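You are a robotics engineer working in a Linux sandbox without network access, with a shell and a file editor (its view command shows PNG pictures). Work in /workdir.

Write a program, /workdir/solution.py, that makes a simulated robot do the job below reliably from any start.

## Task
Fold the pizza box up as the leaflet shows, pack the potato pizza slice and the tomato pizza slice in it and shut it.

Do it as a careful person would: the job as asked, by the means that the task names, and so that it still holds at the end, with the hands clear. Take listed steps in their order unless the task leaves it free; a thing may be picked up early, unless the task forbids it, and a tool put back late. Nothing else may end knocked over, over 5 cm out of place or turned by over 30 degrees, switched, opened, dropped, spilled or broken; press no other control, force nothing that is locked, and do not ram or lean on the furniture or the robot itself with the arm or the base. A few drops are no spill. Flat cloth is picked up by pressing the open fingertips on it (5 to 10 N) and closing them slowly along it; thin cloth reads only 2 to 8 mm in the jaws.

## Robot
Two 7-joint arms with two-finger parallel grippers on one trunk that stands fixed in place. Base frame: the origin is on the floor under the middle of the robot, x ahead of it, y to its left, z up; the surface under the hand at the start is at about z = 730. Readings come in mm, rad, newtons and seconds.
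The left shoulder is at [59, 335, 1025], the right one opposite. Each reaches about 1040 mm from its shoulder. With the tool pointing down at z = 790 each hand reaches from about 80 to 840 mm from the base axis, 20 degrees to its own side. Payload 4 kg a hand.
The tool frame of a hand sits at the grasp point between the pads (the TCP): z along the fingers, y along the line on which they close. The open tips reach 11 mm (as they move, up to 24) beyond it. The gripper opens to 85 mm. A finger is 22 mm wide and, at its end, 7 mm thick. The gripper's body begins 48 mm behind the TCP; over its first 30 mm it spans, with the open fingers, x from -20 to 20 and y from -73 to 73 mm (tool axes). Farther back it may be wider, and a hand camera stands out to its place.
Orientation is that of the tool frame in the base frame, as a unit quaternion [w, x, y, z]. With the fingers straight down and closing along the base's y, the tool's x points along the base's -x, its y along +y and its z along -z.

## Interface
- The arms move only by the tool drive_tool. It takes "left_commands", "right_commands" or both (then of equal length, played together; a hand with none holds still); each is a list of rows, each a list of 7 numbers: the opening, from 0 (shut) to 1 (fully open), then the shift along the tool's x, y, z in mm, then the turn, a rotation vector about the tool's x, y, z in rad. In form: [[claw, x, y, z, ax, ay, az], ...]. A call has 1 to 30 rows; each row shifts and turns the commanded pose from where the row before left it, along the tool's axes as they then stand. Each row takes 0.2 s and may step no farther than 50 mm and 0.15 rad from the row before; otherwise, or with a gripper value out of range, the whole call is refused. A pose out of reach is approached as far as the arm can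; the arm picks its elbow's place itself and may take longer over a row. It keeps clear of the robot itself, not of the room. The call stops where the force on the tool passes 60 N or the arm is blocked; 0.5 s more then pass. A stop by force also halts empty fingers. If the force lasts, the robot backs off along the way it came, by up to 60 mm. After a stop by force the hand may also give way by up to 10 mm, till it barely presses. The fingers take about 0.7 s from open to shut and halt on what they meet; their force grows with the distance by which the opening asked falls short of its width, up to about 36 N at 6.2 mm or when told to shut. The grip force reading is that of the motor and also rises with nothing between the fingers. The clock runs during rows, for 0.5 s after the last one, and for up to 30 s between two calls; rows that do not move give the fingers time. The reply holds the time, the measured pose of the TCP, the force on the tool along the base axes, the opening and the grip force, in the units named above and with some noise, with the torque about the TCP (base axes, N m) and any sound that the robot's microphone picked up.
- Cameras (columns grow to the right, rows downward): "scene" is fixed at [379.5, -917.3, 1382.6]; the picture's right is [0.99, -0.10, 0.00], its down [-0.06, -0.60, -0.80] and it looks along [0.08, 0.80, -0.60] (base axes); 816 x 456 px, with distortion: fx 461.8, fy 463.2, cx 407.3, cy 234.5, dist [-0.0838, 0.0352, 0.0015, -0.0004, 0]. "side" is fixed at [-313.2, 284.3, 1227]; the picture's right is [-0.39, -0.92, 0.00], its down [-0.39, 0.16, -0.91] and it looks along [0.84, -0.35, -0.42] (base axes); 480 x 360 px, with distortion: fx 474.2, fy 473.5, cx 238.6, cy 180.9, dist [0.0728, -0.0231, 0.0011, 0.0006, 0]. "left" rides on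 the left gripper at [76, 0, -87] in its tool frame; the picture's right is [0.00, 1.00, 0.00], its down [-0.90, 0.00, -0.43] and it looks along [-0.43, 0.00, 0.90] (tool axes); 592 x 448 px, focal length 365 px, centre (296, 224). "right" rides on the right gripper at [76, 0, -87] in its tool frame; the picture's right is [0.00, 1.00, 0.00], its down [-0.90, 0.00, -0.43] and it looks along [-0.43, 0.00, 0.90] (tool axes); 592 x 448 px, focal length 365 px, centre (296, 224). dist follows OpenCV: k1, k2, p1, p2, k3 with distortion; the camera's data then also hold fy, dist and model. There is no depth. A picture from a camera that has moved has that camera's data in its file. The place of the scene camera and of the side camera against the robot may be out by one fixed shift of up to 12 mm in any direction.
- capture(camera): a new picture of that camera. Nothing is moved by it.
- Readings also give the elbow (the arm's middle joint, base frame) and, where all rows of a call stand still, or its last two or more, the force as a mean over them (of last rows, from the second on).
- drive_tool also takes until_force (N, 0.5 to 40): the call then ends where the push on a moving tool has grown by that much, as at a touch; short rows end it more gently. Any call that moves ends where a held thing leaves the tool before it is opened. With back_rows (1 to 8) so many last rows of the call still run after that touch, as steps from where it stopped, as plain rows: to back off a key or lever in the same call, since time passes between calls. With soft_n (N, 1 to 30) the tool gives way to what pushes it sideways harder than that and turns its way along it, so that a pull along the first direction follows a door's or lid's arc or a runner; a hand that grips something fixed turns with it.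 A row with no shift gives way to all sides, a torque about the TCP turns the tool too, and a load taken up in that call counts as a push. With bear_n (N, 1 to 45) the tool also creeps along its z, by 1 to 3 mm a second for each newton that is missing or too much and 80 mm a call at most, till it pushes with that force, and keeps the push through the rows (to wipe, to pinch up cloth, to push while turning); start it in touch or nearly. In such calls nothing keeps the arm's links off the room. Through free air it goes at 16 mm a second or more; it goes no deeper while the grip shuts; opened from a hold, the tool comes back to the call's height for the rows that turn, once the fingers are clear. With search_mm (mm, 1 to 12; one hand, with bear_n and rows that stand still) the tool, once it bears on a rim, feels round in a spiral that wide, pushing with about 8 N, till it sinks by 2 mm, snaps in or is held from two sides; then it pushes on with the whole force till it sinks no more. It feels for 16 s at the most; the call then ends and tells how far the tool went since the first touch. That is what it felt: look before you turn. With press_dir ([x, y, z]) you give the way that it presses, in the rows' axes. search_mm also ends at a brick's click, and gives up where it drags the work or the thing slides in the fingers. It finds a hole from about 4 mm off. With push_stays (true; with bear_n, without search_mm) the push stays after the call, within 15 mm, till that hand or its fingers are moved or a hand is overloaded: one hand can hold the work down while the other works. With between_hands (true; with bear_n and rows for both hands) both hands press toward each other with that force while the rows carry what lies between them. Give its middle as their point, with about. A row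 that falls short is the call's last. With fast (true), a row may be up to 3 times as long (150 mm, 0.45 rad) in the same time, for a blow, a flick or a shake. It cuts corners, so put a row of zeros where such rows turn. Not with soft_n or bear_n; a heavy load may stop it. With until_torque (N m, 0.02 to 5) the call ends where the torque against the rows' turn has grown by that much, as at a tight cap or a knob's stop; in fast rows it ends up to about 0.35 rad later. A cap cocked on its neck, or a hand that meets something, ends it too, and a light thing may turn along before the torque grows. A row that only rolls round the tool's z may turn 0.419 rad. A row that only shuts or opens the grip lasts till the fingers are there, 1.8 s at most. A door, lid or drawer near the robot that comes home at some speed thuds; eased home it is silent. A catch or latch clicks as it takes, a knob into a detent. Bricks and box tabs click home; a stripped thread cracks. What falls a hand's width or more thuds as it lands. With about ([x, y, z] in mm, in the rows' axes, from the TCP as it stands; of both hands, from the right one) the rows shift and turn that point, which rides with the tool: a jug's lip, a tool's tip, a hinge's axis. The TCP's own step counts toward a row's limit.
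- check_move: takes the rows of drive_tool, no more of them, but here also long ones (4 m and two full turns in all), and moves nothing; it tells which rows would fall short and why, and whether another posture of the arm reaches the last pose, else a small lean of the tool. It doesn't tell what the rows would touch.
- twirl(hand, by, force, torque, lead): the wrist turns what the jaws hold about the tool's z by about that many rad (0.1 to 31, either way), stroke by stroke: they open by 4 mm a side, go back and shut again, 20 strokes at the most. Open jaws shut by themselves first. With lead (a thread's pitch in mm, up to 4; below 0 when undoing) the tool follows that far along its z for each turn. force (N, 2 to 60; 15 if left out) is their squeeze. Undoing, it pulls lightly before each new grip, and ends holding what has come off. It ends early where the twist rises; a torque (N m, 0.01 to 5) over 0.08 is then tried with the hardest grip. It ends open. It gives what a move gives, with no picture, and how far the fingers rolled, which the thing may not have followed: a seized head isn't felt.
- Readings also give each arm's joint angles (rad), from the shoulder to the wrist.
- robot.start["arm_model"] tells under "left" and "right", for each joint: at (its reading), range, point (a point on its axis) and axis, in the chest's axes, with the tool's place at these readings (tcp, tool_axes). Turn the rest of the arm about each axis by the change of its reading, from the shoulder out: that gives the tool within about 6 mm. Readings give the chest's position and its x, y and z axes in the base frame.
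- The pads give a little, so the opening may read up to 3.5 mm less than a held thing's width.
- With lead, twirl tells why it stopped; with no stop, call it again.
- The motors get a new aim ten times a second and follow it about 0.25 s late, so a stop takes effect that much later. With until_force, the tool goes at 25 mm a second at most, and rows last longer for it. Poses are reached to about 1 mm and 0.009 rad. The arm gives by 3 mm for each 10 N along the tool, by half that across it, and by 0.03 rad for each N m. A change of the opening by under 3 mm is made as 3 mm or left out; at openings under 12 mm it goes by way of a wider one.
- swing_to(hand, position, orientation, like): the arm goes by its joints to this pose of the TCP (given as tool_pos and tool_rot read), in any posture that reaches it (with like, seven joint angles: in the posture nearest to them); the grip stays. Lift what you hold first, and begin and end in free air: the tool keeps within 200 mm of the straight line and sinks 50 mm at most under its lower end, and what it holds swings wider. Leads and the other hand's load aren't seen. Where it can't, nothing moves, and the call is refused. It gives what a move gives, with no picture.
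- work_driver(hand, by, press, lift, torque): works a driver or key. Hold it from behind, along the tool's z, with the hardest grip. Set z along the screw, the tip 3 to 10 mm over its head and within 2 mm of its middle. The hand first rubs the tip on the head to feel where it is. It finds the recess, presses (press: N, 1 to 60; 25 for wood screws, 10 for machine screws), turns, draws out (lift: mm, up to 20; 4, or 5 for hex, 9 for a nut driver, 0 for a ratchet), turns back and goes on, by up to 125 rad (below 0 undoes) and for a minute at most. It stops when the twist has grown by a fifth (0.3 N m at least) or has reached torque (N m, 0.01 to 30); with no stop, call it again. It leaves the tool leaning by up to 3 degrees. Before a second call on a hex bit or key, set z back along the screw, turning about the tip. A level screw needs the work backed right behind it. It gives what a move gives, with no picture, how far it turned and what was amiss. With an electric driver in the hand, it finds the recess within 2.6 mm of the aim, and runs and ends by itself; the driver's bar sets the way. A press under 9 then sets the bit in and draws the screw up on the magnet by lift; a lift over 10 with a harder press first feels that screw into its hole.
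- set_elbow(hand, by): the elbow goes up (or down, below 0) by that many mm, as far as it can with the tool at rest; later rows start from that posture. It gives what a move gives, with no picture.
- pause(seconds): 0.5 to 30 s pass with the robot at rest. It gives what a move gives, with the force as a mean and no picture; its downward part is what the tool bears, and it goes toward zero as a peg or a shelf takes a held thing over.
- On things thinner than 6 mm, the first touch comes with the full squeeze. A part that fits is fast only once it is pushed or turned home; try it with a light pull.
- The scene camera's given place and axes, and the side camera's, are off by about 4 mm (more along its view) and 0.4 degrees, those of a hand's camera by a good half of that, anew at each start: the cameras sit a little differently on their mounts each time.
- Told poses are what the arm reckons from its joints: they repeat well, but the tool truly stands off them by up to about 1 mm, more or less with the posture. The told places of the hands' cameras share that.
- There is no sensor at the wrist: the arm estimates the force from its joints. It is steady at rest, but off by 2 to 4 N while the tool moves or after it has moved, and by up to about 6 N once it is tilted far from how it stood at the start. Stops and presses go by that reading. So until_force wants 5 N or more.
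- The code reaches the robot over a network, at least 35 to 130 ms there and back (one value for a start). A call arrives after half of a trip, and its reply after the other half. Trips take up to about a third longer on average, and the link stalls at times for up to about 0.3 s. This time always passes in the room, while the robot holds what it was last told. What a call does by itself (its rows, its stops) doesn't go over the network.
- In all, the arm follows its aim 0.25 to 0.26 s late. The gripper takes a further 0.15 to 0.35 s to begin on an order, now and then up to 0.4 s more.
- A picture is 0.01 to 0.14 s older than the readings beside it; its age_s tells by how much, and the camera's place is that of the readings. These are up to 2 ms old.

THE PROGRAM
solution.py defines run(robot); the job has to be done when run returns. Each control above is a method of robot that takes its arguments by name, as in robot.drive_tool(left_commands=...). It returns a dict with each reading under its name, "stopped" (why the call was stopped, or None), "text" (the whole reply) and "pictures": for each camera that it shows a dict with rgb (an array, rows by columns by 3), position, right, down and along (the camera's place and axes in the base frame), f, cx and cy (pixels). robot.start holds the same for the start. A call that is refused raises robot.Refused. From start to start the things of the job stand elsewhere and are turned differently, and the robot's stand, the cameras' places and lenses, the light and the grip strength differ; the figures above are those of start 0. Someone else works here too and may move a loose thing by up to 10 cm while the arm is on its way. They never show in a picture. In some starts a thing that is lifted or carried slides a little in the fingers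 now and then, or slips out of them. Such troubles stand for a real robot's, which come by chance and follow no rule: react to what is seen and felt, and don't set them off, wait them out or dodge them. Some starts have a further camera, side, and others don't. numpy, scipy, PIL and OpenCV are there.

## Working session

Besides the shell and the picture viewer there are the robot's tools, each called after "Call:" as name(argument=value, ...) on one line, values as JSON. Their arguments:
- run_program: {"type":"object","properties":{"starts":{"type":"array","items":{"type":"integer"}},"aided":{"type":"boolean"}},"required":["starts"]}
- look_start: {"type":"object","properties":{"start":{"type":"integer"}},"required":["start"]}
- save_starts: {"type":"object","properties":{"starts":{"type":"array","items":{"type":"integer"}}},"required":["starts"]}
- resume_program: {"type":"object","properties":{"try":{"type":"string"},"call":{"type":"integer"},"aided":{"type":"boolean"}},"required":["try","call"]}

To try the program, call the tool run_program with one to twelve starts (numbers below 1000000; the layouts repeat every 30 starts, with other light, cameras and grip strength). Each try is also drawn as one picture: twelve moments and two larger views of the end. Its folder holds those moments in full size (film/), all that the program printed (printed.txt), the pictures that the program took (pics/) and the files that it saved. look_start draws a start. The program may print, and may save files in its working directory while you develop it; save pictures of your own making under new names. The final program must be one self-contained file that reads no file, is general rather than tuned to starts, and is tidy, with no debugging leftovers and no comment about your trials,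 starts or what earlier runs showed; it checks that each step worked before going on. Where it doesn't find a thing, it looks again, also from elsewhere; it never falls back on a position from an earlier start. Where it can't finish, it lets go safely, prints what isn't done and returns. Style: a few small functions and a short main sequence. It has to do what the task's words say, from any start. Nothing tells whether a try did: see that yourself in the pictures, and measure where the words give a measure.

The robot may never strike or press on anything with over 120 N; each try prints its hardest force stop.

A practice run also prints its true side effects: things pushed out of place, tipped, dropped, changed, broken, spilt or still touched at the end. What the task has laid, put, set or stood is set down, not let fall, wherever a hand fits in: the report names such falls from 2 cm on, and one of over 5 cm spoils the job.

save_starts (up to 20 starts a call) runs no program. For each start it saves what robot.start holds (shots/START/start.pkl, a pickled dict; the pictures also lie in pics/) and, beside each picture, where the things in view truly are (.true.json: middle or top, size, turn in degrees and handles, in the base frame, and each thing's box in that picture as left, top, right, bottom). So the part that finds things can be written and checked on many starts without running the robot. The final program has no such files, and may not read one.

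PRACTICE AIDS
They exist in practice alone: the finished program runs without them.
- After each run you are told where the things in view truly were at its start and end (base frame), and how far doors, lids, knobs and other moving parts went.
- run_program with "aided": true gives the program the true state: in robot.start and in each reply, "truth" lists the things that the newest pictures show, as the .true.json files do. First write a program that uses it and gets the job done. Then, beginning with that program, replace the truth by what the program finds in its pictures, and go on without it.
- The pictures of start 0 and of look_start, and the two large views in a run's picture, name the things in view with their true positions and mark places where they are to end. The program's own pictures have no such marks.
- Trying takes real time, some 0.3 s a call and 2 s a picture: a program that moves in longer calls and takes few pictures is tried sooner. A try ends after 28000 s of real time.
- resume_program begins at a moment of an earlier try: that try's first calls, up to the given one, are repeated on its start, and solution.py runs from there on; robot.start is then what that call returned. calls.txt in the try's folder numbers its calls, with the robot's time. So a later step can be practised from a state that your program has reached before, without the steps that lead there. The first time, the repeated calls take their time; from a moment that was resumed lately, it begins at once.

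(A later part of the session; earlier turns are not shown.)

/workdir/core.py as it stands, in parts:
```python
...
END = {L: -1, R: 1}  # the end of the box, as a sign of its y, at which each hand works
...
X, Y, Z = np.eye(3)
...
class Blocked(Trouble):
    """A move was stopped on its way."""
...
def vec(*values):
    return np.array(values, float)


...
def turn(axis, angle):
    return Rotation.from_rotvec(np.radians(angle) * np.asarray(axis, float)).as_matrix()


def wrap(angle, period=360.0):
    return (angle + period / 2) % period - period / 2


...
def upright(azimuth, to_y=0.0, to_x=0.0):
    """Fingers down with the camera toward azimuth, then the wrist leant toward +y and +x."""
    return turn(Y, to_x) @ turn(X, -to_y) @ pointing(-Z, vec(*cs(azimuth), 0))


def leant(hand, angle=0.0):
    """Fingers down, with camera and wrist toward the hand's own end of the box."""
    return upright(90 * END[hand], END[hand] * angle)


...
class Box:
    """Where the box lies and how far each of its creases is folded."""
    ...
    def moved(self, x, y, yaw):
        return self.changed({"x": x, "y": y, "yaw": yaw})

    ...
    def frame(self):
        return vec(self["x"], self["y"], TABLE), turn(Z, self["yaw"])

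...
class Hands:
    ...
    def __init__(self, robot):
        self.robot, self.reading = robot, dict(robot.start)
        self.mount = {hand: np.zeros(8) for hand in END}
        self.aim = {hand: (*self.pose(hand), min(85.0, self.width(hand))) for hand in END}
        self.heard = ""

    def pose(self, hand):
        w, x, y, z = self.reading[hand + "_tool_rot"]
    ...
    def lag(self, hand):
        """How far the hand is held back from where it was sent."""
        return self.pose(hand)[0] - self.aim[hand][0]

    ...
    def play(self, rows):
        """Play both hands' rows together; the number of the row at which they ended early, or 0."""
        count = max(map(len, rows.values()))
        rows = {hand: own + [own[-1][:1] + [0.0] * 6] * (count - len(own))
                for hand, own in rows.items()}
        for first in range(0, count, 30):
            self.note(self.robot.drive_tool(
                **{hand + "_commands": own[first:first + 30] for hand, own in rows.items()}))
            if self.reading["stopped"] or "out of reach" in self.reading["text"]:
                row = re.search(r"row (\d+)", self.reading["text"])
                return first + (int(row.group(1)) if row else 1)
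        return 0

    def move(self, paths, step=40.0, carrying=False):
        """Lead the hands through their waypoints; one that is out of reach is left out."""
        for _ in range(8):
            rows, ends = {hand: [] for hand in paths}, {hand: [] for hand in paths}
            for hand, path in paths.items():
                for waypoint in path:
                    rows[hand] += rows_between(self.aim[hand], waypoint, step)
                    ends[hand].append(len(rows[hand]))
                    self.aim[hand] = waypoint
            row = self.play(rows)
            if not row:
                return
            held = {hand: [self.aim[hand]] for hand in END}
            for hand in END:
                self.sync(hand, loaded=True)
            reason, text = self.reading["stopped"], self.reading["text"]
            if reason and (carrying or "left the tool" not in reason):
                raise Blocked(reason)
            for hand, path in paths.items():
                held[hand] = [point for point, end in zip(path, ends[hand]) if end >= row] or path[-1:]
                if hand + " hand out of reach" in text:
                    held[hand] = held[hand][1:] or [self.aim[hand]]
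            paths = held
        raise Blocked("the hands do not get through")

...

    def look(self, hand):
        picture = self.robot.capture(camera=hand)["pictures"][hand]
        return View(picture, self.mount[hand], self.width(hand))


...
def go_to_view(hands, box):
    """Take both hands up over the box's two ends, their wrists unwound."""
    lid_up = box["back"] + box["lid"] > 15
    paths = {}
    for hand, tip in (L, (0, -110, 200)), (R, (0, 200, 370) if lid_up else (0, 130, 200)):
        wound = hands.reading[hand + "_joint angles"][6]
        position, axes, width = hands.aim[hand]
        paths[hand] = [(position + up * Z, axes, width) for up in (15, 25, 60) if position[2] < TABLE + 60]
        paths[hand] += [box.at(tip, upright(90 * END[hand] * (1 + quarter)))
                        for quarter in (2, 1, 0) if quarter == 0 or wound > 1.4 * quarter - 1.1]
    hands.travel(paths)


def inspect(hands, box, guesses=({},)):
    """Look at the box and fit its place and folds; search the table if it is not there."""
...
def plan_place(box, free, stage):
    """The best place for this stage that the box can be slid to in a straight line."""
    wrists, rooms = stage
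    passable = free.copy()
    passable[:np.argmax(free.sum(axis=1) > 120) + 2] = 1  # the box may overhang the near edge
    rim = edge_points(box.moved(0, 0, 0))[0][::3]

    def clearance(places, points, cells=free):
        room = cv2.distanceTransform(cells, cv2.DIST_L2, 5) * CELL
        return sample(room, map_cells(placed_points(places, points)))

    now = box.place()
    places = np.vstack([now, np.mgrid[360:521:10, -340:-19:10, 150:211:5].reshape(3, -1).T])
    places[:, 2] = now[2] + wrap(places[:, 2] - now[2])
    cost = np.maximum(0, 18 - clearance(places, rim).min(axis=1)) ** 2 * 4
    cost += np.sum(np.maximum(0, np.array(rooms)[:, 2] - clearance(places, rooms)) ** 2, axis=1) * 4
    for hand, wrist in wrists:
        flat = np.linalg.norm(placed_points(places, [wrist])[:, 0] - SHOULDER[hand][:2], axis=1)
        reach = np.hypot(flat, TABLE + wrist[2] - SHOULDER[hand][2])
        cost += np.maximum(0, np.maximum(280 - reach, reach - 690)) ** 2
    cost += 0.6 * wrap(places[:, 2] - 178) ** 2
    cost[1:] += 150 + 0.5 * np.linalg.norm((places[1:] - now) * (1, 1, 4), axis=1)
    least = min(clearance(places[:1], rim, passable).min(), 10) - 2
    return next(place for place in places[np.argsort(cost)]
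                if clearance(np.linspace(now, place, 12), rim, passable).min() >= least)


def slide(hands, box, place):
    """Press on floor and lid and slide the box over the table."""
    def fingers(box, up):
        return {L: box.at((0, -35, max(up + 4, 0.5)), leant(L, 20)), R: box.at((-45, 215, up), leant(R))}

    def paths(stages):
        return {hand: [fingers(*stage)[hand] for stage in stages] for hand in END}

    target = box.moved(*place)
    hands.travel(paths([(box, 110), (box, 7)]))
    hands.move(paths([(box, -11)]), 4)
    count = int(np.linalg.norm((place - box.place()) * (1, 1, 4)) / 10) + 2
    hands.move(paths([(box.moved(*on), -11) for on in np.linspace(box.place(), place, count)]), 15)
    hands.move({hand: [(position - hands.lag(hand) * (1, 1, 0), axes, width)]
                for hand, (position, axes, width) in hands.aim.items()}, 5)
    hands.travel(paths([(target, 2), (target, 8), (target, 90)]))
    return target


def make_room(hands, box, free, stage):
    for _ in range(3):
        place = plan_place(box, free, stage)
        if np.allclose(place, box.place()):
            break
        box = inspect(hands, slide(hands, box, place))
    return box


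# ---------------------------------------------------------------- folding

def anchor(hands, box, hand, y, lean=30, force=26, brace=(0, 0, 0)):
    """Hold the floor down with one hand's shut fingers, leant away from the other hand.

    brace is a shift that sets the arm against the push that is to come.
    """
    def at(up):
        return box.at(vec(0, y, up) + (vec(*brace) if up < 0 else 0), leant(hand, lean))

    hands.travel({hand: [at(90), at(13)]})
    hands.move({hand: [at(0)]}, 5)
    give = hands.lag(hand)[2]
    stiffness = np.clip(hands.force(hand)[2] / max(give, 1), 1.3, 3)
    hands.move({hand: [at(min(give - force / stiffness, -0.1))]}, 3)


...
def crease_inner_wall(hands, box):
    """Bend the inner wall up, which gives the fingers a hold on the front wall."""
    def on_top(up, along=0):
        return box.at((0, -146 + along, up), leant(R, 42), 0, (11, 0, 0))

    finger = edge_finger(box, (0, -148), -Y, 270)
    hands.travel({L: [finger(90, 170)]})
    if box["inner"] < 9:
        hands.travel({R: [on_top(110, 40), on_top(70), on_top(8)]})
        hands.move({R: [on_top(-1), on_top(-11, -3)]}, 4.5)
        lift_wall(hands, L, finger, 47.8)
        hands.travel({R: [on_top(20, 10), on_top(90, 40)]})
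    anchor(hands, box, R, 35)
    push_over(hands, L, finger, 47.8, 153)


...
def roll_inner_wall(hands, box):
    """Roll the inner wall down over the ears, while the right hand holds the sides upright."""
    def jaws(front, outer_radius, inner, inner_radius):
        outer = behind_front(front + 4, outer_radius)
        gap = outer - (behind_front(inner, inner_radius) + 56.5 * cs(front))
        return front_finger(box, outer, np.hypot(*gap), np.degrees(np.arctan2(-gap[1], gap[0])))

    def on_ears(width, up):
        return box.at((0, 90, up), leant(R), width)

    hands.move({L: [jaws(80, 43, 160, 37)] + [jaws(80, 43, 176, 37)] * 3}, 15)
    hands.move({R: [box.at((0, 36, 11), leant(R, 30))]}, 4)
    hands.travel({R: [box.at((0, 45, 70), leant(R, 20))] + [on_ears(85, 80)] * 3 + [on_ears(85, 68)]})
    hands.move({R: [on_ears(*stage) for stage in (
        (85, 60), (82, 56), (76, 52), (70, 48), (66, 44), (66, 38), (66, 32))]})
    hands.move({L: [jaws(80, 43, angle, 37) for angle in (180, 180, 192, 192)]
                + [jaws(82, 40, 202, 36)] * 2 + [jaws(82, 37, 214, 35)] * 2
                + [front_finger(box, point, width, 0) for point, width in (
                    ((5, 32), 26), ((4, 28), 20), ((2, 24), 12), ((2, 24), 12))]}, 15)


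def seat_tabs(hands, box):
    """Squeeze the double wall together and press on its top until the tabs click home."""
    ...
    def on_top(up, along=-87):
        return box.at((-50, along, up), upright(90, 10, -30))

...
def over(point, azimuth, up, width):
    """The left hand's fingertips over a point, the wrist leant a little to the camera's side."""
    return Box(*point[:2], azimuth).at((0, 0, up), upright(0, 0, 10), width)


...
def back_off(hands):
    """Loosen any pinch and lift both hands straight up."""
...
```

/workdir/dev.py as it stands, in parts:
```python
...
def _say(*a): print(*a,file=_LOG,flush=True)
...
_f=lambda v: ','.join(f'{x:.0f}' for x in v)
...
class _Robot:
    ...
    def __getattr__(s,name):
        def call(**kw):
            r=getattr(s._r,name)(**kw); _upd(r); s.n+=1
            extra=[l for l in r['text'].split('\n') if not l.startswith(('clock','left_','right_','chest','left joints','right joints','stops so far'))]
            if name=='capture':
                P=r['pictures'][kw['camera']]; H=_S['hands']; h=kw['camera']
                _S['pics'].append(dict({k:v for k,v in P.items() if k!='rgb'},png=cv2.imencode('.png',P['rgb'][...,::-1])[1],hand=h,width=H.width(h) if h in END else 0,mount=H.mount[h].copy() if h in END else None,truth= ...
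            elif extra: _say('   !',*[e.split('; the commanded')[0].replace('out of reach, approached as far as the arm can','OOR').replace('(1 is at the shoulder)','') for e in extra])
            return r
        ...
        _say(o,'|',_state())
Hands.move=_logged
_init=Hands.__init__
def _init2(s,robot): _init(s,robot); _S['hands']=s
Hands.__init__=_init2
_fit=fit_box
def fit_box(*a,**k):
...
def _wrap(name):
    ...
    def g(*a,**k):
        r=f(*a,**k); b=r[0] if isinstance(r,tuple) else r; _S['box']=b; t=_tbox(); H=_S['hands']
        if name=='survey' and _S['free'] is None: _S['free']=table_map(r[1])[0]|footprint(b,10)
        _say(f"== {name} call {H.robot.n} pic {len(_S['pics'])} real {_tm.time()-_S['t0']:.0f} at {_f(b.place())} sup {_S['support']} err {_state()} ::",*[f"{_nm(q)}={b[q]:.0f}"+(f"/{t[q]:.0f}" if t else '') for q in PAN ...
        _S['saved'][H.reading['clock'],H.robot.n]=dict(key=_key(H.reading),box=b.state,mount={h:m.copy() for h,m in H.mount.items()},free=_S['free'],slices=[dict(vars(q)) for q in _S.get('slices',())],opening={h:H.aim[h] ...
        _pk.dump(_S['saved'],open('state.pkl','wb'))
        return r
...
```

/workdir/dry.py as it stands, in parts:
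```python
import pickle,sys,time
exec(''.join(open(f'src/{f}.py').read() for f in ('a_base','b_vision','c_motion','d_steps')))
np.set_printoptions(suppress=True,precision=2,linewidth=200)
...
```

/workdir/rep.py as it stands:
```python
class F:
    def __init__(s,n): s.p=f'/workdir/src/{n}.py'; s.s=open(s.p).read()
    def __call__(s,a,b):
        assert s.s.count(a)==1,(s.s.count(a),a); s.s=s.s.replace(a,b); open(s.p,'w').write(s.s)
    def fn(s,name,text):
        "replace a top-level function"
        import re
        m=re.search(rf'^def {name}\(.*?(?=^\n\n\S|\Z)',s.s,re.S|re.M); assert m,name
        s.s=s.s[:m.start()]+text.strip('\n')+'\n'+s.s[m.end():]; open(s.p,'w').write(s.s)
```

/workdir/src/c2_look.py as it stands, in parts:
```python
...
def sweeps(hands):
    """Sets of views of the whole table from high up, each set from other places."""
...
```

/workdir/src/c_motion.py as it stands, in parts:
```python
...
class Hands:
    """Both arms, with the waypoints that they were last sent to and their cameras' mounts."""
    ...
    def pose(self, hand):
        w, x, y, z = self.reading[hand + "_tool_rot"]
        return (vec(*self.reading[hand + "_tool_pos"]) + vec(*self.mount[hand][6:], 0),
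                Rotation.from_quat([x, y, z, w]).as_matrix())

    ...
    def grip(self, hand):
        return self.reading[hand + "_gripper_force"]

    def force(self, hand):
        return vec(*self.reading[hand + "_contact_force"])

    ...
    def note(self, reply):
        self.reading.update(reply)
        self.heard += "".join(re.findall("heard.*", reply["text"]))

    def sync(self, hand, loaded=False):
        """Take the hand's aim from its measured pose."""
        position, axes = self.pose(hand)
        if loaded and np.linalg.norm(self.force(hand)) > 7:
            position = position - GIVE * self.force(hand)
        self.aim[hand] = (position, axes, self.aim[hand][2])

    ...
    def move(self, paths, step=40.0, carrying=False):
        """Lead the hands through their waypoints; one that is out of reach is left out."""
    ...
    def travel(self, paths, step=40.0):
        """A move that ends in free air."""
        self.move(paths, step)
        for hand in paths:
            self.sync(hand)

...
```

```bash
cd /workdir; cut -c1-170 runs/049_start11/log.txt | tail -12; cut -c1-190 runs/049_start2/log.txt | grep -E '==|!|J7|END|slide'
```

```text
[27] sweeps:14 L(470,170,326) R(470,-350,326) | 
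[30] sweeps:14 L(470,169,326) R(470,-350,326) | 
[34] sweeps:14 L(469,171,325) R(470,-350,326) | 
== survey call 16 pic 8 real 46 at 508,11,139 sup 404 err 1,4,-0 ::
== slices 1.30 pot at 654,276,34,75 err -1,-1,-2,2 0.49 tom at 572,306,34,69 err -4,1,-2,1
[46] slide:9 L(-1,-34,11) R(-44,216,7) | 1,4,-0
[48] slide:10 L(-0,-35,6) e(-0,-0,6) F(2,2,8) R(-45,215,3) e(0,-0,14) F(5,4,31) | 1,4,-0
   ! stopped in row 4 (right hand): the force on the tool passed its limit at 60 N (the readings are from after the stop)
[49] slide:12 L(-2,-34,7) R(-51,214,3) | -1,5,1
[52] back_off:8 L(-1,-35,168) | -1,5,1
[55] back_off:8 R(-51,214,166) | -1,5,1
END s-=0 s+=0 e--=0 e+-=0 e-+=0 e++=0 front=0 top=-0 inner=-0 back=-0 lid=0 w-=0 w+=0 flap=0
== survey call 16 pic 8 real 28 at 411,-177,204 sup 407 err 1,2,0 ::
== slices 1.47 pot at 418,160,34,153 err -1,-2,-2,2 0.55 tom at 464,236,34,147 err -2,-1,-2,1
[28] slide:9 L(0,-35,11) R(-46,215,8) | 1,2,0
[30] slide:10 L(-0,-35,7) e(-0,-0,6) F(-1,-5,13) R(-46,215,3) e(-1,-0,14) F(7,-4,27) | 1,2,0
[33] slide:12 L(-20,-25,7) e(2,1,6) F(2,-1,12) R(25,225,3) e(-13,4,14) F(-11,-2,26) | 4,9,-10
[34] slide:13 L(-22,-25,7) e(2,2,6) F(1,-0,12) R(38,222,3) e(-12,5,14) F(-10,0,26) | 6,8,-13
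[36] slide:15 L(-22,-27,94) R(38,221,89) | 6,7,-13
== inspect call 24 pic 10 real 65 at 408,-184,192 sup 131 err 0,2,-1 ::
== calibrate call 33 pic 16 real 85 at 408,-185,191 sup 426 err 0,1,0 ::
== inspect call 48 pic 18 real 145 at 408,-186,191 sup 153 err 0,1,0 :: s+=73/73
== inspect call 65 pic 20 real 228 at 410,-187,190 sup 134 err -0,1,-0 :: s+=73/73 s-=73/73
== inspect call 77 pic 22 real 292 at 411,-188,190 sup 124 err -0,1,-0 :: s+=68/68 e++=86/87 s-=68/67 e-+=86/89
== inspect call 89 pic 24 real 354 at 411,-189,190 sup 124 err -0,0,-0 :: s+=69/68 e++=86/87 e+-=86/87 s-=69/68 e-+=86/89 e--=86/87
== inspect call 107 pic 26 real 420 at 412,-190,190 sup 114 err 1,1,1 :: inner=79/78 s+=69/68 e++=86/87 e+-=86/87 s-=69/68 e-+=86/89 e--=86/87
   ! stopped in row 5 (left hand): the held thing left the tool
   ! stopped in row 8 (left hand): the force on the tool passed its limit at 67 N (the readings are from after the stop)
== survey call 145 pic 36 real 572 at 422,-223,189 sup 387 err 3,0,1 :: front=0/51 inner=79/78 s+=69/73 e++=86/81 e+-=86/87 s-=69/73 e-+=86/82 e--=86/87
== inspect call 148 pic 38 real 580 at 418,-224,190 sup 110 err -1,0,-0 :: front=47/51 top=28/1 inner=79/78 s+=75/73 e++=86/81 e+-=86/87 s-=73/73 e-+=86/82 e--=86/87
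   ! stopped in row 7 (left hand): the held thing left the tool
   ! heard: click, click stopped in row 3 (left hand): the held thing left the tool
   ! left hand OOR: row 14 (row 14: joint 7 at its end ; short by 2.0 mm and 0.07 rad)
== inspect call 175 pic 40 real 703 at 419,-223,190 sup 86 err 0,0,0 :: front=92/90 top=85/80 inner=95/100 s+=89/89 e++=86/76 e+-=85/90 s-=89/89 e-+=86/78 e--=86/90
[368] slide:9 L(-0,-36,10) R(-44,215,7) | 0,0,0
[369] slide:10 L(-0,-35,7) e(-0,-0,6) F(-1,-3,10) R(-44,215,3) e(1,-0,14) F(9,-4,30) | 0,0,0
[371] slide:12 L(10,-48,7) e(-1,2,6) F(-3,4,9) J7 2.92 R(-3,208,3) e(-11,4,14) F(-10,0,24) | 13,-9,-6
   ! stopped in row 3 (right hand): the force on the tool passed its limit at 60 N (the readings are from after the stop)
[372] slide:13 L(10,-49,7) J7 2.91 R(0,208,3) | 14,-10,-6
[375] back_off:8 L(11,-49,168) J7 2.95 | 14,-10,-6
END s-=89 s+=89 e--=90 e+-=90 e-+=78 e++=76 front=90 top=80 inner=100 back=-0 lid=0 w-=1 w+=1 flap=0
```

```bash
cd /workdir && cut -c1-190 runs/049_start2/log.txt | sed -n '/call 107/,/call 175/p' | grep -v sweeps
```

```text
== inspect call 107 pic 26 real 420 at 412,-190,190 sup 114 err 1,1,1 :: inner=79/78 s+=69/68 e++=86/87 e+-=86/87 s-=69/68 e-+=86/89 e--=86/87
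[215] raise_fro:5 L(-1,-162,53) w60.5 | 1,1,1
[216] anchor:8 R(1,35,12) | 1,1,1
[218] anchor:9 R(0,35,8) e(1,0,8) F(3,-2,19) | 1,1,1
[219] anchor:12 R(0,35,8) e(1,0,11) F(4,-2,27) | 1,1,1
[220] raise_fro:9 L(1,-134,25) w60.5 | 1,1,1
[221] raise_fro:10 L(0,-126,24) e(0,-3,-1) F(-2,-5,3) w61.3 | 1,1,1
[224] raise_fro:11 L(0,-115,54) w66.4 | -0,1,1 front=28 inner=87
[227] raise_fro:13 L(0,-86,60) w43.2 g1.7 | -0,1,1 e--=89 front=80 inner=76
   ! stopped in row 5 (left hand): the held thing left the tool
[230] roll_inne:10 L(0,-78,58) e(0,3,6) F(1,1,10) w37.3 | -0,13,1 e--=92 e+-=93 front=76 inner=85
[231] roll_inne:11 R(0,36,10) | -0,13,1
[233] roll_inne:12 R(0,90,67) w85.3 | -0,13,1 s+=70
[235] roll_inne:13 R(-1,90,32) w65.9 | -0,13,1 s-=71
[238] roll_inne:15 L(-1,-65,57) e(-1,21,32) F(2,16,40) w25.9 | -1,10,-0 s-=79 s+=79 e--=122 e+-=125 e-+=86 e++=85 front=95 inner=87
   ! stopped in row 8 (left hand): the force on the tool passed its limit at 67 N (the readings are from after the stop)
[240] seat_tabs:8 L(-3,-66,61) e(-0,-1,4) F(-1,-2,7) w17.3 | -1,17,-0 e--=108 e+-=111 e-+=82 e++=81 front=89 top=3
[244] back_off:8 L(-1,-67,167) e(1,-2,-1) F(1,-0,0) w37.3 | -1,34,-0 s-=73 s+=73 e--=87 e+-=87 front=51 top=1 inner=78
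[247] back_off:8 R(-0,90,173) w65.9 | -1,34,-0
[255] go_to_vie:10 L(-0,-110,200) R(-0,130,200) | -1,34,-0
== survey call 145 pic 36 real 572 at 422,-223,189 sup 387 err 3,0,1 :: front=0/51 inner=79/78 s+=69/73 e++=86/81 e+-=86/87 s-=69/73 e-+=86/82 e--=86/87
[301] go_to_vie:10 L(-1,-110,201) R(1,130,200) | 3,0,1
== inspect call 148 pic 38 real 580 at 418,-224,190 sup 110 err -1,0,-0 :: front=47/51 top=28/1 inner=79/78 s+=75/73 e++=86/81 e+-=86/87 s-=73/73 e-+=86/82 e--=86/87
[313] raise_fro:5 L(1,-162,51) w60.5 | -1,0,-0
[315] anchor:8 R(1,35,13) | -1,0,-0
[316] anchor:9 R(0,36,8) e(0,1,8) F(4,-2,22) | -1,0,-0
[317] anchor:12 R(0,36,8) e(0,1,9) F(4,-2,25) | -1,0,-0
[320] raise_fro:13 L(0,-86,61) w42.4 g0.3 | -1,0,-0 front=81 inner=76
[323] roll_inne:10 L(-1,-80,57) e(-1,1,5) F(-2,0,3) w36.5 | -1,0,-0 e--=96 e+-=96 front=87 inner=79
[324] roll_inne:11 R(-0,37,11) | -1,0,-0
[326] roll_inne:12 R(-0,90,68) w85.3 | -1,0,-0 inner=81
[328] roll_inne:13 R(-1,89,37) e(-1,-1,4) F(0,0,10) w68.9 | -1,0,-0 s-=92 s+=92 e--=89 e+-=89 front=83 inner=90
[332] roll_inne:15 L(1,-85,29) e(1,3,5) F(-2,4,6) w18.9 | -1,-1,-0 front=91 top=13 inner=140
[334] seat_tabs:8 L(-1,-84,22) e(-1,-0,8) F(1,-4,12) w23.2 | -0,-3,-0 e-+=79 e++=78 top=15
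[339] seat_tabs:9 L(-0,-90,12) e(-0,-2,3) F(0,-3,6) w14.0 | -1,-5,-0 e++=76 top=44 inner=128
[342] seat_tabs:11 R(-50,-87,67) | -1,-1,-0 top=58 inner=122
[344] seat_tabs:12 L(0,-88,10) w12.7 | 1,-2,-0 s-=89 s+=89 top=51 inner=124
   ! stopped in row 7 (left hand): the held thing left the tool
[349] seat_tabs:15 R(-50,-87,58) e(0,-0,3) F(2,-1,9) | 0,-1,-0 top=57 inner=120
[350] seat_tabs:15 R(-50,-87,57) e(0,-0,9) F(4,0,21) | 0,-1,-0
   ! heard: click, click stopped in row 3 (left hand): the held thing left the tool
[354] seat_tabs:15 R(-50,-87,55) e(-0,0,10) F(6,2,25) | 0,-1,-0 top=81 inner=100
[355] seat_tabs:18 L(-0,-88,9) w40.5 g0.1 | -1,-1,-0 tilt1
[358] seat_tabs:19 R(-20,60,149) | -1,-1,-0
[360] seat_tabs:20 L(-1,-88,100) w40.5 g0.0 | -1,-1,-0
   ! left hand OOR: row 14 (row 14: joint 7 at its end ; short by 2.0 mm and 0.07 rad)
[364] go_to_vie:10 L(0,-110,201) R(0,130,200) | -1,-1,-0
== inspect call 175 pic 40 real 703 at 419,-223,190 sup 86 err 0,0,0 :: front=92/90 top=85/80 inner=95/100 s+=89/89 e++=86/76 e+-=85/90 s-=89/89 e-+=86/78 e--=86/90
```

View /workdir/runs/049_start2/film.png

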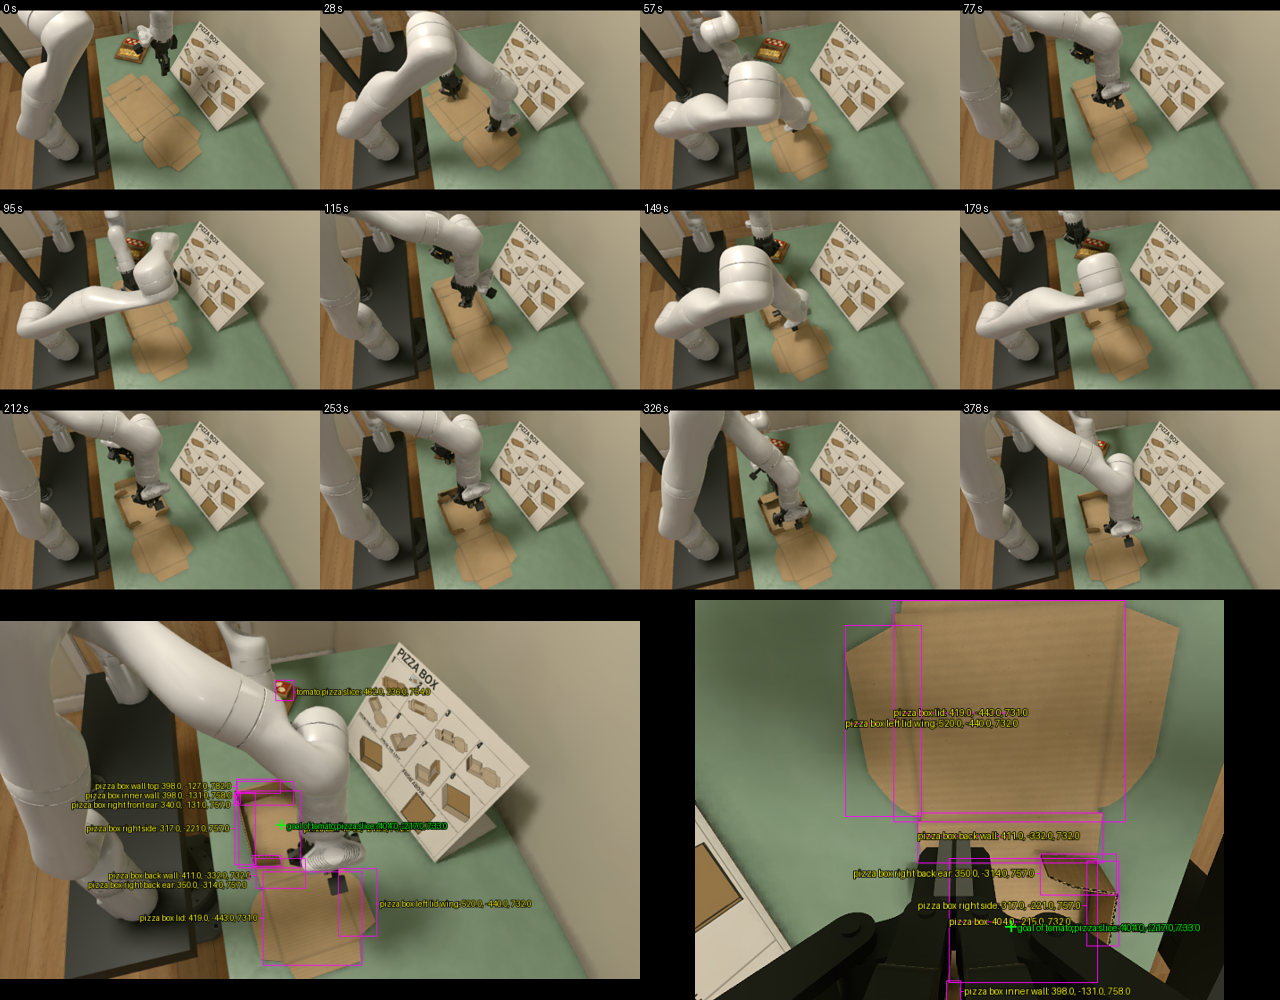

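```bash
cd /workdir && cat > x1.py <<'E'
def _run(robot):
    H = Hands(robot); box=Box(411,-180,204); _S['box']=box
    def rep(t): _say(t,'R F',_f(H.force(R)),'pos',H.pose(R)[0].round(1),'|',H.reading['stopped'])
    def pause(): H.note(robot.pause(seconds=1)); rep('  pause')
    def stops():
        H.travel({L:[over((416,159),330,130,68),over((416,159),330,50,68),over((416,159),330,21,68)]})
        H.move({L:[over((416,159),330,21,47)]*5}); rep(f'gripped {H.grip(L)}')
        H.note(robot.drive_tool(left_commands=[[47/85,0,0,-10,0,0,0]])); rep('lift')
        H.note(robot.drive_tool(left_commands=[[47/85,0,0,10,0,0,0]])); rep('down')
        for w in (50,53): H.note(robot.drive_tool(left_commands=[[w/85,0,0,0,0,0,0]]*3)); rep('open')
        H.note(robot.drive_tool(left_commands=[[.8,0,0,0,0,0,0]]*3+[[.8,0,0,5,0,0,0]]*4,until_force=8)); rep('touch'); pause()
        H.sync(L); H.aim[L]=(*H.aim[L][:2],68)
        H.note(robot.drive_tool(left_commands=[[.8,0,0,-40,0,0,0]]*3)); H.sync(L)
        H.note(robot.drive_tool(left_commands=[[.8,0,0,0,0,0,-.4]]*10)); rep('oor '+str('out of reach' in H.reading['text'])); pause()
        H.note(robot.drive_tool(left_commands=[[.8,0,0,0,0,0,.4]]*3)); H.sync(L)
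    H.travel({L:[over((416,159),240,250,68),over((416,159),330,200,68)],R:[box.at((0,35,200),upright(135)),box.at((0,35,200),upright(90))]})
    anchor(H,box,R,35); rep('plain anchor'); stops()
    at=lambda up: box.at((0,35,up),leant(R,30))
    H.sync(R); H.travel({R:[at(30),at(10)]})
    t=H.reading['clock']
    H.note(robot.drive_tool(right_commands=[[0.0]*7]*8,bear_n=26,push_stays=True,press_dir=(-Z@H.aim[R][1]).tolist())); rep(f'bear {H.reading["clock"]-t}'); _say(H.reading['text']); pause(); stops()
    H.note(robot.drive_tool(right_commands=[[0,*(Z*10@H.aim[R][1]),0,0,0]])); rep('up 10')
    H.note(robot.drive_tool(right_commands=[[0,*(Z*10@H.aim[R][1]),0,0,0]])); rep('up 10')
E
./build x1.py
```

```text
1203 core.py
```

Call:
run_program(starts=[2], aided=true)

```text
start 2: the program ran to its end; ended at 63 s after 41 calls; force stops 0; side effects: none; picture: runs/050_start2/film.png
truly, at the start (base frame, mm): pizza box middle [411.0, -180.0, 731.0], turned -156.0 degrees; potato pizza slice middle [416.0, 159.0, 754.0], turned 61.0 degrees; pizza box inside top [412.0, -181.0, 733.0], turned -156.0 degrees; tomato pizza slice middle [462.0, 236.0, 754.0], turned 56.0 degrees; pizza box left side middle [513.0, -134.0, 731.0], turned to 0.0 degrees (shut 90.0, open 0.0); pizza box left back ear middle [561.0, -240.0, 731.0], turned to 0.0 degrees (shut 90.0, open 0.0); pizza box back wall middle [459.0, -286.0, 731.0], turned to -0.0 degrees (shut 90.0, open 0.0); pizza box leaflet middle [758.0, -177.0, 863.0], turned -75.0 degrees; pizza box left front ear middle [464.0, -27.0, 731.0], turned to -0.0 degrees (shut 90.0, open 0.0); pizza box left lid wing middle [599.0, -349.0, 731.0], turned to 0.0 degrees (shut 90.0, open 0.0);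 pizza box front wall middle [363.0, -73.0, 731.0], turned to -0.0 degrees (shut 90.0, open 0.0); small serving board middle [439.0, 198.0, 736.0], turned 59.0 degrees; pizza box lid middle [505.0, -388.0, 731.0], turned to 0.0 degrees (shut 90.0, open 0.0); pizza box right side middle [309.0, -226.0, 731.0], turned to 0.0 degrees (shut 90.0, open 0.0); pizza box right back ear middle [357.0, -332.0, 731.0], turned to 0.0 degrees (shut 90.0, open 0.0); pizza box wall top middle [351.0, -48.0, 731.0], turned to -0.0 degrees (shut 90.0, open 0.0)
truly, at the end (base frame, mm): pizza box middle [411.0, -180.0, 731.0], turned -156.0 degrees; potato pizza slice middle [417.0, 158.0, 754.0], turned 60.0 degrees; pizza box inside top [412.0, -181.0, 733.0], turned -156.0 degrees; tomato pizza slice middle [462.0, 236.0, 754.0], turned 56.0 degrees; small serving board middle [439.0, 198.0, 736.0], turned 59.0 degrees; pizza box back wall middle [459.0, -286.0, 731.0], turned to -0.0 degrees (shut 90.0, open 0.0); pizza box left side middle [513.0, -134.0, 731.0], turned to 0.0 degrees (shut 90.0, open 0.0); pizza box left back ear middle [561.0, -240.0, 731.0], turned to 0.0 degrees (shut 90.0, open 0.0); pizza box right side middle [309.0, -226.0, 731.0], turned to 0.0 degrees (shut 90.0, open 0.0); pizza box front wall middle [363.0, -73.0, 731.0], turned to -0.0 degrees (shut 90.0, open 0.0); pizza box right back ear middle [357.0, -332.0, 731.0], turned to 0.0 degrees (shut 90.0, open 0.0); pizza box left front ear middle [464.0, -27.0, 731.0], turned to -0.0 degrees (shut 90.0, open 0.0); pizza box wall top middle [351.0, -48.0, 731.0], turned to -0.0 degrees (shut 90.0, open 0.0); pizza box inner wall middle [340.0, -22.0, 731.0], turned to 0.0 degrees (shut 90.0, open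 0.0); pizza box lid middle [505.0, -388.0, 731.0], turned to 0.0 degrees (shut 90.0, open 0.0); pizza box right front ear middle [261.0, -119.0, 731.0], turned to -0.0 degrees (shut 90.0, open 0.0)
truly, parts that move: pizza box left side turns from 90 (shut) to 0 (open) degrees: 0 at the start, 0 to 0 on the way, 0 at the end; pizza box left back ear turns from 90 (shut) to 0 (open) degrees: 0 at the start, 0 to 0 on the way, 0 at the end; pizza box back wall turns from 90 (shut) to 0 (open) degrees: -0 at the start, -0 to -0 on the way, -0 at the end; pizza box left front ear turns from 90 (shut) to 0 (open) degrees: -0 at the start, -0 to -0 on the way, -0 at the end; pizza box left lid wing turns from 90 (shut) to 0 (open) degrees: 0 at the start, 0 to 0 on the way, 0 at the end; pizza box front wall turns from 90 (shut) to 0 (open) degrees: -0 at the start, -0 to -0 on the way, -0 at the end; pizza box lid turns from 90 (shut) to 0 (open) degrees: 0 at the start, 0 to 0 on the way, 0 at the end; pizza box right side turns from 90 (shut) to 0 (open) degrees: 0 at the start, 0 to 0 on the way, 0 at the end
```

```bash
cd /workdir && cut -c1-230 runs/050_start2/log.txt | grep -v '^left\|^chest\|^right_[ejtm]'
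```

```text
   ! right hand OOR: row 11 (row 11: joint 6, 7 at its end ; short by 4.0 mm and 0.14 rad)
   ! right hand OOR: row 1 (row 1: joint 6, 7 at its end ; short by 8.0 mm and 0.105 rad)
[6] _run:15 L(-143,-307,200) w68.3 R(-40,40,224) J7 3.06 | 0,0,0
   ! right hand OOR: row 1 (row 1: joint 6, 7 at its end ; short by 19.0 mm and 0.105 rad)
   ! right hand OOR: row 1 (row 1: joint 6, 7 at its end ; short by 23.0 mm and 0.087 rad)
[8] anchor:8 R(-35,37,207) J7 3.06 | 0,0,0
   ! right hand OOR: row 3 (row 3: joint 6, 7 at its end ; short by 5.0 mm and 0.017 rad)
[10] anchor:9 R(-32,35,197) J7 3.06 | 0,0,0
   ! right hand OOR: row 4 (row 4: joint 6, 7 at its end ; short by 3.0 mm and 0.017 rad)
[12] anchor:12 R(-29,34,188) J7 3.06 | 0,0,0
plain anchor R F -1,1,0 pos [ 451.2 -200.8  941.6] | None
[14] stops:1 L(-142,-306,21) w68.3 | 0,0,0
[16] stops:2 L(-143,-308,22) w48.1 g1.4 | 0,0,0
gripped 1.4 R F -1,1,0 pos [ 451.2 -200.9  941.6] | None
lift R F -1,1,0 pos [ 451.2 -200.8  941.5] | None
down R F -1,1,0 pos [ 451.2 -200.8  941.5] | None
open R F -1,1,0 pos [ 451.2 -200.8  941.6] | None
open R F -1,1,0 pos [ 451.2 -200.8  941.6] | None
   ! stopped in row 7 (left hand): the force on the tool changed by as much as was asked
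touch R F -1,1,0 pos [ 451.1 -200.8  941.6] | stopped in row 7 (left hand): the force on the tool changed by as much as was asked; the commanded pose now lies on the row's line, as far along as the tool got
  pause R F -1,1,0 pos [ 451.2 -200.8  941.6] | None
oor False R F -0,0,-0 pos [ 451.2 -200.9  941.6] | None
  pause R F -0,0,-0 pos [ 451.2 -200.8  941.5] | None
   ! right hand OOR: row 1 (row 1: joint 6, 7 at its end ; short by 28.0 mm and 0.122 rad)
   ! right hand OOR: row 1 (row 1: joint 6, 7 at its end ; short by 33.0 mm and 0.122 rad)
[34] _run:18 R(-27,32,181) J7 3.06 | 0,0,0
bear 2.200000000000003 R F 0,2,0 pos [ 447.7 -200.4  888. ] | None
clock: 36.6
right_contact_force: [0.2, 2.2, 0.3]
right_still pressing with: 26
right_grip_width: 0.0
right_gripper_force: 12.6
right joints allow a turn about the tool's z of: [6.283, 0.0]
  pause R F 0,2,0 pos [ 447.8 -200.5  873.2] | None
[44] stops:1 L(-142,-308,22) w68.0 | 0,0,0
[45] stops:2 L(-143,-307,21) w48.1 g1.3 | 0,0,0
gripped 1.3 R F 0,1,0 pos [ 447.9 -200.4  873.3] | None
lift R F 0,1,0 pos [ 447.8 -200.4  873.3] | None
down R F 0,1,0 pos [ 447.9 -200.4  873.3] | None
open R F 0,1,0 pos [ 447.8 -200.4  873.3] | None
open R F 0,1,0 pos [ 447.8 -200.4  873.3] | None
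   ! stopped in row 7 (left hand): the force on the tool changed by as much as was asked
touch R F 0,1,0 pos [ 447.8 -200.4  873.3] | stopped in row 7 (left hand): the force on the tool changed by as much as was asked; the commanded pose now lies on the row's line, as far along as the tool got
  pause R F 0,1,0 pos [ 447.8 -200.4  873.3] | None
oor False R F 0,1,-1 pos [ 447.9 -200.5  873.3] | None
  pause R F 0,1,-1 pos [ 447.8 -200.4  873.3] | None
up 10 R F 0,1,-2 pos [ 447.9 -200.3  883.5] | None
up 10 R F 0,1,-3 pos [ 447.5 -200.4  893.9] | None
END s-=0 s+=0 e--=-0 e+-=-0 e-+=0 e++=0 front=-0 top=-0 inner=0 back=-0 lid=0 w-=0 w+=0 flap=0
```

```bash
cd /workdir && python3 - <<'E'
s=open('x1.py').read()
s=s.replace("    H.travel({L:[over((416,159),240,250,68),over((416,159),330,200,68)],R:[box.at((0,35,200),upright(135)),box.at((0,35,200),upright(90))]})\n","    next(sweeps(H))\n")
s=s.replace("[[47/85,0,0,10,0,0,0]])); rep('down')","[[47/85,0,0,8,0,0,0]]*2)); rep('down')")
s=s.replace("[[.8,0,0,0,0,0,-.4]]*10","[[.8,0,0,0,0,0,.4]]*10").replace("[[.8,0,0,0,0,0,.4]]*3))","[[.8,0,0,0,0,0,-.4]]*5))")
open('x1.py','w').write(s)
E
./build x1.py
```

```text
1203 core.py
```

Call:
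run_program(starts=[2], aided=true)

```text
start 2: the program ran to its end; ended at 74 s after 48 calls; force stops 0; side effects: none; picture: runs/051_start2/film.png
truly, at the start (base frame, mm): pizza box middle [411.0, -180.0, 731.0], turned -156.0 degrees; potato pizza slice middle [416.0, 159.0, 754.0], turned 61.0 degrees; pizza box inside top [412.0, -181.0, 733.0], turned -156.0 degrees; tomato pizza slice middle [462.0, 236.0, 754.0], turned 56.0 degrees; pizza box left side middle [513.0, -134.0, 731.0], turned to 0.0 degrees (shut 90.0, open 0.0); pizza box left back ear middle [561.0, -240.0, 731.0], turned to 0.0 degrees (shut 90.0, open 0.0); pizza box back wall middle [459.0, -286.0, 731.0], turned to -0.0 degrees (shut 90.0, open 0.0); pizza box leaflet middle [758.0, -177.0, 863.0], turned -75.0 degrees; pizza box left front ear middle [464.0, -27.0, 731.0], turned to -0.0 degrees (shut 90.0, open 0.0); pizza box left lid wing middle [599.0, -349.0, 731.0], turned to 0.0 degrees (shut 90.0, open 0.0); pizza box front wall middle [363.0, -73.0, 731.0], turned to -0.0 degrees (shut 90.0, open 0.0); small serving board middle [439.0, 198.0, 736.0], turned 59.0 degrees; pizza box lid middle [505.0, -388.0, 731.0], turned to 0.0 degrees (shut 90.0, open 0.0); pizza box right side middle [309.0, -226.0, 731.0], turned to 0.0 degrees (shut 90.0, open 0.0); pizza box right back ear middle [357.0, -332.0, 731.0], turned to 0.0 degrees (shut 90.0, open 0.0); pizza box wall top middle [351.0, -48.0, 731.0], turned to -0.0 degrees (shut 90.0, open 0.0)
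truly, at the end (base frame, mm): pizza box middle [411.0, -180.0, 731.0], turned -156.0 degrees; potato pizza slice middle [417.0, 159.0, 754.0], turned 60.0 degrees; pizza box inside top [412.0, -181.0, 733.0], turned -156.0 degrees; tomato pizza slice middle [462.0, 236.0, 754.0], turned 56.0 degrees; pizza box back wall middle [459.0, -286.0, 732.0], turned to 0.0 degrees (shut 90.0, open 0.0); pizza box right side middle [309.0, -226.0, 732.0], turned to 0.1 degrees (shut 90.0, open 0.0); pizza box left side middle [513.0, -134.0, 732.0], turned to 0.1 degrees (shut 90.0, open 0.0); pizza box right back ear middle [357.0, -331.0, 732.0], turned to 0.1 degrees (shut 90.0, open 0.0); pizza box left back ear middle [560.0, -240.0, 732.0], turned to 0.1 degrees (shut 90.0, open 0.0); small serving board middle [439.0, 198.0, 736.0], turned 59.0 degrees; pizza box front wall middle [363.0, -73.0, 732.0], turned to 0.0 degrees (shut 90.0, open 0.0); pizza box lid middle [505.0, -388.0, 732.0], turned to -0.0 degrees (shut 90.0, open 0.0); pizza box wall top middle [351.0, -47.0, 732.0], turned to -0.0 degrees (shut 90.0, open 0.0); pizza box right front ear middle [261.0, -118.0, 732.0], turned to -0.0 degrees (shut 90.0, open 0.0); pizza box left front ear middle [464.0, -27.0, 732.0], turned to -0.0 degrees (shut 90.0, open 0.0); pizza box right lid wing middle [414.0, -432.0, 732.0], turned to -0.0 degrees (shut 90.0, open 0.0)
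truly, parts that move: pizza box left side turns from 90 (shut) to 0 (open) degrees: 0 at the start, 0 to 0.1 on the way, 0.1 at the end; pizza box left back ear turns from 90 (shut) to 0 (open) degrees: 0 at the start, 0 to 0.1 on the way, 0.1 at the end; pizza box back wall turns from 90 (shut) to 0 (open) degrees: -0 at the start, -0 to 0.1 on the way, 0 at the end; pizza box left front ear turns from 90 (shut) to 0 (open) degrees: -0 at the start, -0 to -0 on the way, -0 at the end; pizza box left lid wing turns from 90 (shut) to 0 (open) degrees: 0 at the start, 0 to 0 on the way, 0 at the end; pizza box front wall turns from 90 (shut) to 0 (open) degrees: -0 at the start, -0 to -0 on the way, 0 at the end; pizza box lid turns from 90 (shut) to 0 (open) degrees: 0 at the start, -0.1 to 0 on the way, -0 at the end; pizza box right side turns from 90 (shut) to 0 (open) degrees: 0 at the start, 0 to 0.1 on the way, 0.1 at the end
```

```bash
cd /workdir && cut -c1-150 runs/051_start2/log.txt | grep -v '^left\|^chest\|^right_[ejtm]\|sweeps'
```

```text
[19] anchor:8 R(1,35,13) | 0,0,0
[20] anchor:9 R(1,35,8) e(1,-0,8) F(4,-1,19) | 0,0,0
[21] anchor:12 R(1,35,8) e(1,-0,11) F(5,-1,27) | 0,0,0
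plain anchor R F -5,-1,27 pos [ 429.2 -222.8  758.4] | None
[26] stops:1 L(-143,-310,21) e(-0,-2,-1) F(-0,-1,1) w68.0 | 0,0,0
[27] stops:2 L(-143,-307,22) w48.1 g1.7 | 0,0,0
gripped 1.7 R F -5,-1,27 pos [ 429.3 -222.8  758.4] | None
lift R F -5,-1,28 pos [ 429.3 -222.8  758.4] | None
down R F -5,-1,27 pos [ 429.3 -222.8  758.4] | None
open R F -5,-1,27 pos [ 429.3 -222.8  758.4] | None
open R F -5,-1,27 pos [ 429.3 -222.8  758.4] | None
   ! stopped in row 7 (left hand): the force on the tool changed by as much as was asked
touch R F -1,0,2 pos [ 429.5 -223.1  759. ] | stopped in row 7 (left hand): the force on the tool changed by as much as was asked; the commanded pose 
  pause R F -1,0,2 pos [ 429.4 -223.   759. ] | None
oor False R F -2,0,3 pos [ 429.3 -222.9  759. ] | None
  pause R F -2,1,2 pos [ 429.3 -222.9  759. ] | None
[46] _run:18 R(-1,35,9) | 0,0,0
bear 2.1999999999999957 R F -4,-1,27 pos [ 430.7 -222.2  758.8] | None
clock: 47.8
right_contact_force: [-3.6, -1.1, 27.1]
right_still pressing with: 26
right_grip_width: 0.0
right_gripper_force: 12.0
right joints allow a turn about the tool's z of: [2.793, -5.236]
  pause R F -4,-1,27 pos [ 430.7 -222.2  758.8] | None
[54] stops:1 L(-142,-309,20) w68.3 | 0,0,0
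[56] stops:2 L(-143,-307,22) w47.2 g2.8 | 0,0,0
gripped 2.8 R F -4,-1,27 pos [ 430.7 -222.2  758.8] | None
lift R F -4,-1,28 pos [ 430.7 -222.2  758.8] | None
down R F -4,-1,27 pos [ 430.7 -222.2  758.8] | None
open R F -4,-1,27 pos [ 430.7 -222.2  758.8] | None
open R F -3,-1,27 pos [ 430.8 -222.2  758.8] | None
   ! stopped in row 7 (left hand): the force on the tool changed by as much as was asked
touch R F -3,-1,27 pos [ 430.8 -222.2  758.8] | stopped in row 7 (left hand): the force on the tool changed by as much as was asked; the commanded pos
  pause R F -3,-1,27 pos [ 430.8 -222.2  758.8] | None
oor False R F -4,-1,27 pos [ 430.8 -222.1  758.8] | None
  pause R F -3,-1,27 pos [ 430.8 -222.1  758.8] | None
up 10 R F 1,2,2 pos [ 431.  -222.6  759.3] | None
up 10 R F -2,2,-2 pos [ 430.1 -222.4  767.7] | None
END s-=0 s+=0 e--=-0 e+-=-0 e-+=0 e++=0 front=0 top=-0 inner=-0 back=0 lid=-0 w-=0 w+=-0 flap=0
```

```bash
cd /workdir && python3 - <<'E'
from rep import F
f=F('c_motion')
f('''        self.heard = ""

''','''        self.pressing, self.heard = set(), ""

''')
f('''        count = max(map(len, rows.values()))
''','''        self.pressing -= set(rows)
        count = max(map(len, rows.values()))
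''')
f('''            held = {hand: [self.aim[hand]] for hand in END}
            for hand in END:
                self.sync(hand, loaded=True)
''','''            held = {hand: [self.aim[hand]] for hand in END if hand not in self.pressing}
            for hand in held:
                self.sync(hand, loaded=True)
''')
f('''    def look(self, hand):''','''    def press(self, hand, force, shift=(0, 0, 0)):
        """Bear down with the shut fingers, and go on doing so until this hand is moved."""
        axes = self.aim[hand][1]
        rows = [[0.0, *(vec(*shift) @ axes).tolist(), 0.0, 0.0, 0.0]] + [[0.0] * 7] * 5
        self.note(self.robot.drive_tool(**{hand + "_commands": rows}, bear_n=force, push_stays=True,
                                        press_dir=(-Z @ axes).tolist()))
        self.sync(hand, loaded=True)
        self.pressing.add(hand)

    def look(self, hand):''')
f=F('d_steps')
f.fn('anchor','''
def anchor(hands, box, hand, y, lean=30, force=26, brace=(0, 0, 0)):
    """Hold the floor down with one hand's shut fingers, leant away from the other hand.

    brace is a shift that sets the arm against the push that is to come.
    """
    def at(up):
        return box.at((0, y, up), leant(hand, lean))

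    hands.travel({hand: [at(90), at(13)]})
    hands.move({hand: [at(2)]}, 5)
    hands.press(hand, force, box.frame()[1] @ brace)
''')
f('''        hands.move({R: [on_top(-1), on_top(-11, -3)]}, 4.5)
''','''        hands.move({R: [on_top(-1)]}, 4.5)
        hands.press(R, 28, box.frame()[1] @ (0, -3, 0))
''')
f('''((5, 32), 26), ((4, 28), 20), ((2, 24), 12), ((2, 24), 12))]}, 15)
''','''((5, 32), 26), ((4, 28), 20), ((2, 24), 12), ((2, 24), 12))]}, 15)
    if np.linalg.norm(hands.lag(L)) > 16:
        raise Blocked("the inner wall is caught")
''')
f('''hands.move({R: [box.at((0, 36, 11), leant(R, 30))]}, 4)''','''hands.move({R: [box.at((0, 36, 12), leant(R, 30))]}, 4)''')
f=F('c2_look')
f('''        wound = hands.reading[hand + "_joint angles"][6]
        position, axes, width = hands.aim[hand]
''','''        position, axes, width = hands.aim[hand]
        wound = wrap(END[hand] * (box["yaw"] - azimuth_of(axes)) - 135) + 135
''')
f('''        paths[hand] += [box.at(tip, upright(90 * END[hand] * (1 + quarter)))
                        for quarter in (2, 1, 0) if quarter == 0 or wound > 1.4 * quarter - 1.1]
''','''        paths[hand] += [box.at(tip, upright(-END[hand] * angle))
                        for angle in (90, 180, 270) if angle == 270 or wound < angle - 30]
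''')
f('''        return {L: box.at((0, -35, max(up + 4, 0.5)), leant(L, 20)), R: box.at((-45, 215, up), leant(R))}
''','''        return {L: box.at((0, -35, max(up + 4, 2)), leant(L, 20)), R: box.at((-45, 215, up), leant(R))}
''')
f("hands.move(paths([(box, -11)]), 4)","hands.move(paths([(box, -4)]), 4)")
f("(box.moved(*on), -11)","(box.moved(*on), -4)")
f.fn('make_room','''
def make_room(hands, box, free, stage):
    """Slide the box to where this stage is best done; it lags behind the fingers, so repeat."""
    place = plan_place(box, free, stage)
    for _ in range(5):
        goal = vec(*place[:2], box["yaw"] + wrap(place[2] - box["yaw"]))
        if np.all(np.abs(goal - box.place()) < (7, 7, 3.5)):
            break
        try:
            box = slide(hands, box, goal)
        except Blocked:
            back_off(hands)
        box = inspect(hands, box)
    return box
''')
f("cost += 0.6 * wrap(places[:, 2] - 178) ** 2","cost += 1.5 * wrap(places[:, 2] - 176) ** 2")
f=F('a_base')
f('''def leant(hand''','''def azimuth_of(axes):
    """The azimuth of tool axes, once they are set upright by the shortest turn."""
    return np.degrees(np.arctan2(axes[1, 0] + axes[0, 1], axes[0, 0] - axes[1, 1]))


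def leant(hand''')
s=open('dev.py').read()
s=s.replace('''if abs(b[q])>3 or (t and abs(t[q])>3)])''','''if abs(b[q])>3 or (t and abs(t[q])>3)],'j7',*[round(H.reading[h+'_joint angles'][6],1) for h in END])''')
s=s.replace('''Hands.move=_logged
''','''Hands.move=_logged
_press=Hands.press
def _press2(s,h,*a): _press(s,h,*a); _say(f"   press {h} F({_f(s.force(h))})")
Hands.press=_press2
''')
s=s.replace("'stops so far'","'stops so far','left joints','right joints'")
open('dev.py','w').write(s)
E
./build final; python3 - <<'E'
from core import *
for az in (0,37,90,200,270):
    print([round(azimuth_of(upright(az,a,b))%360,1) for a,b in ((0,0),(50,0),(0,-40),(-53,0))])
E
./build
```

```text
1225 core.py
[np.float64(0.0), np.float64(0.0), np.float64(0.0), np.float64(0.0)]
[np.float64(37.0), np.float64(37.0), np.float64(37.0), np.float64(37.0)]
[np.float64(90.0), np.float64(90.0), np.float64(90.0), np.float64(90.0)]
[np.float64(200.0), np.float64(200.0), np.float64(200.0), np.float64(200.0)]
[np.float64(270.0), np.float64(270.0), np.float64(270.0), np.float64(270.0)]
1225 core.py
```

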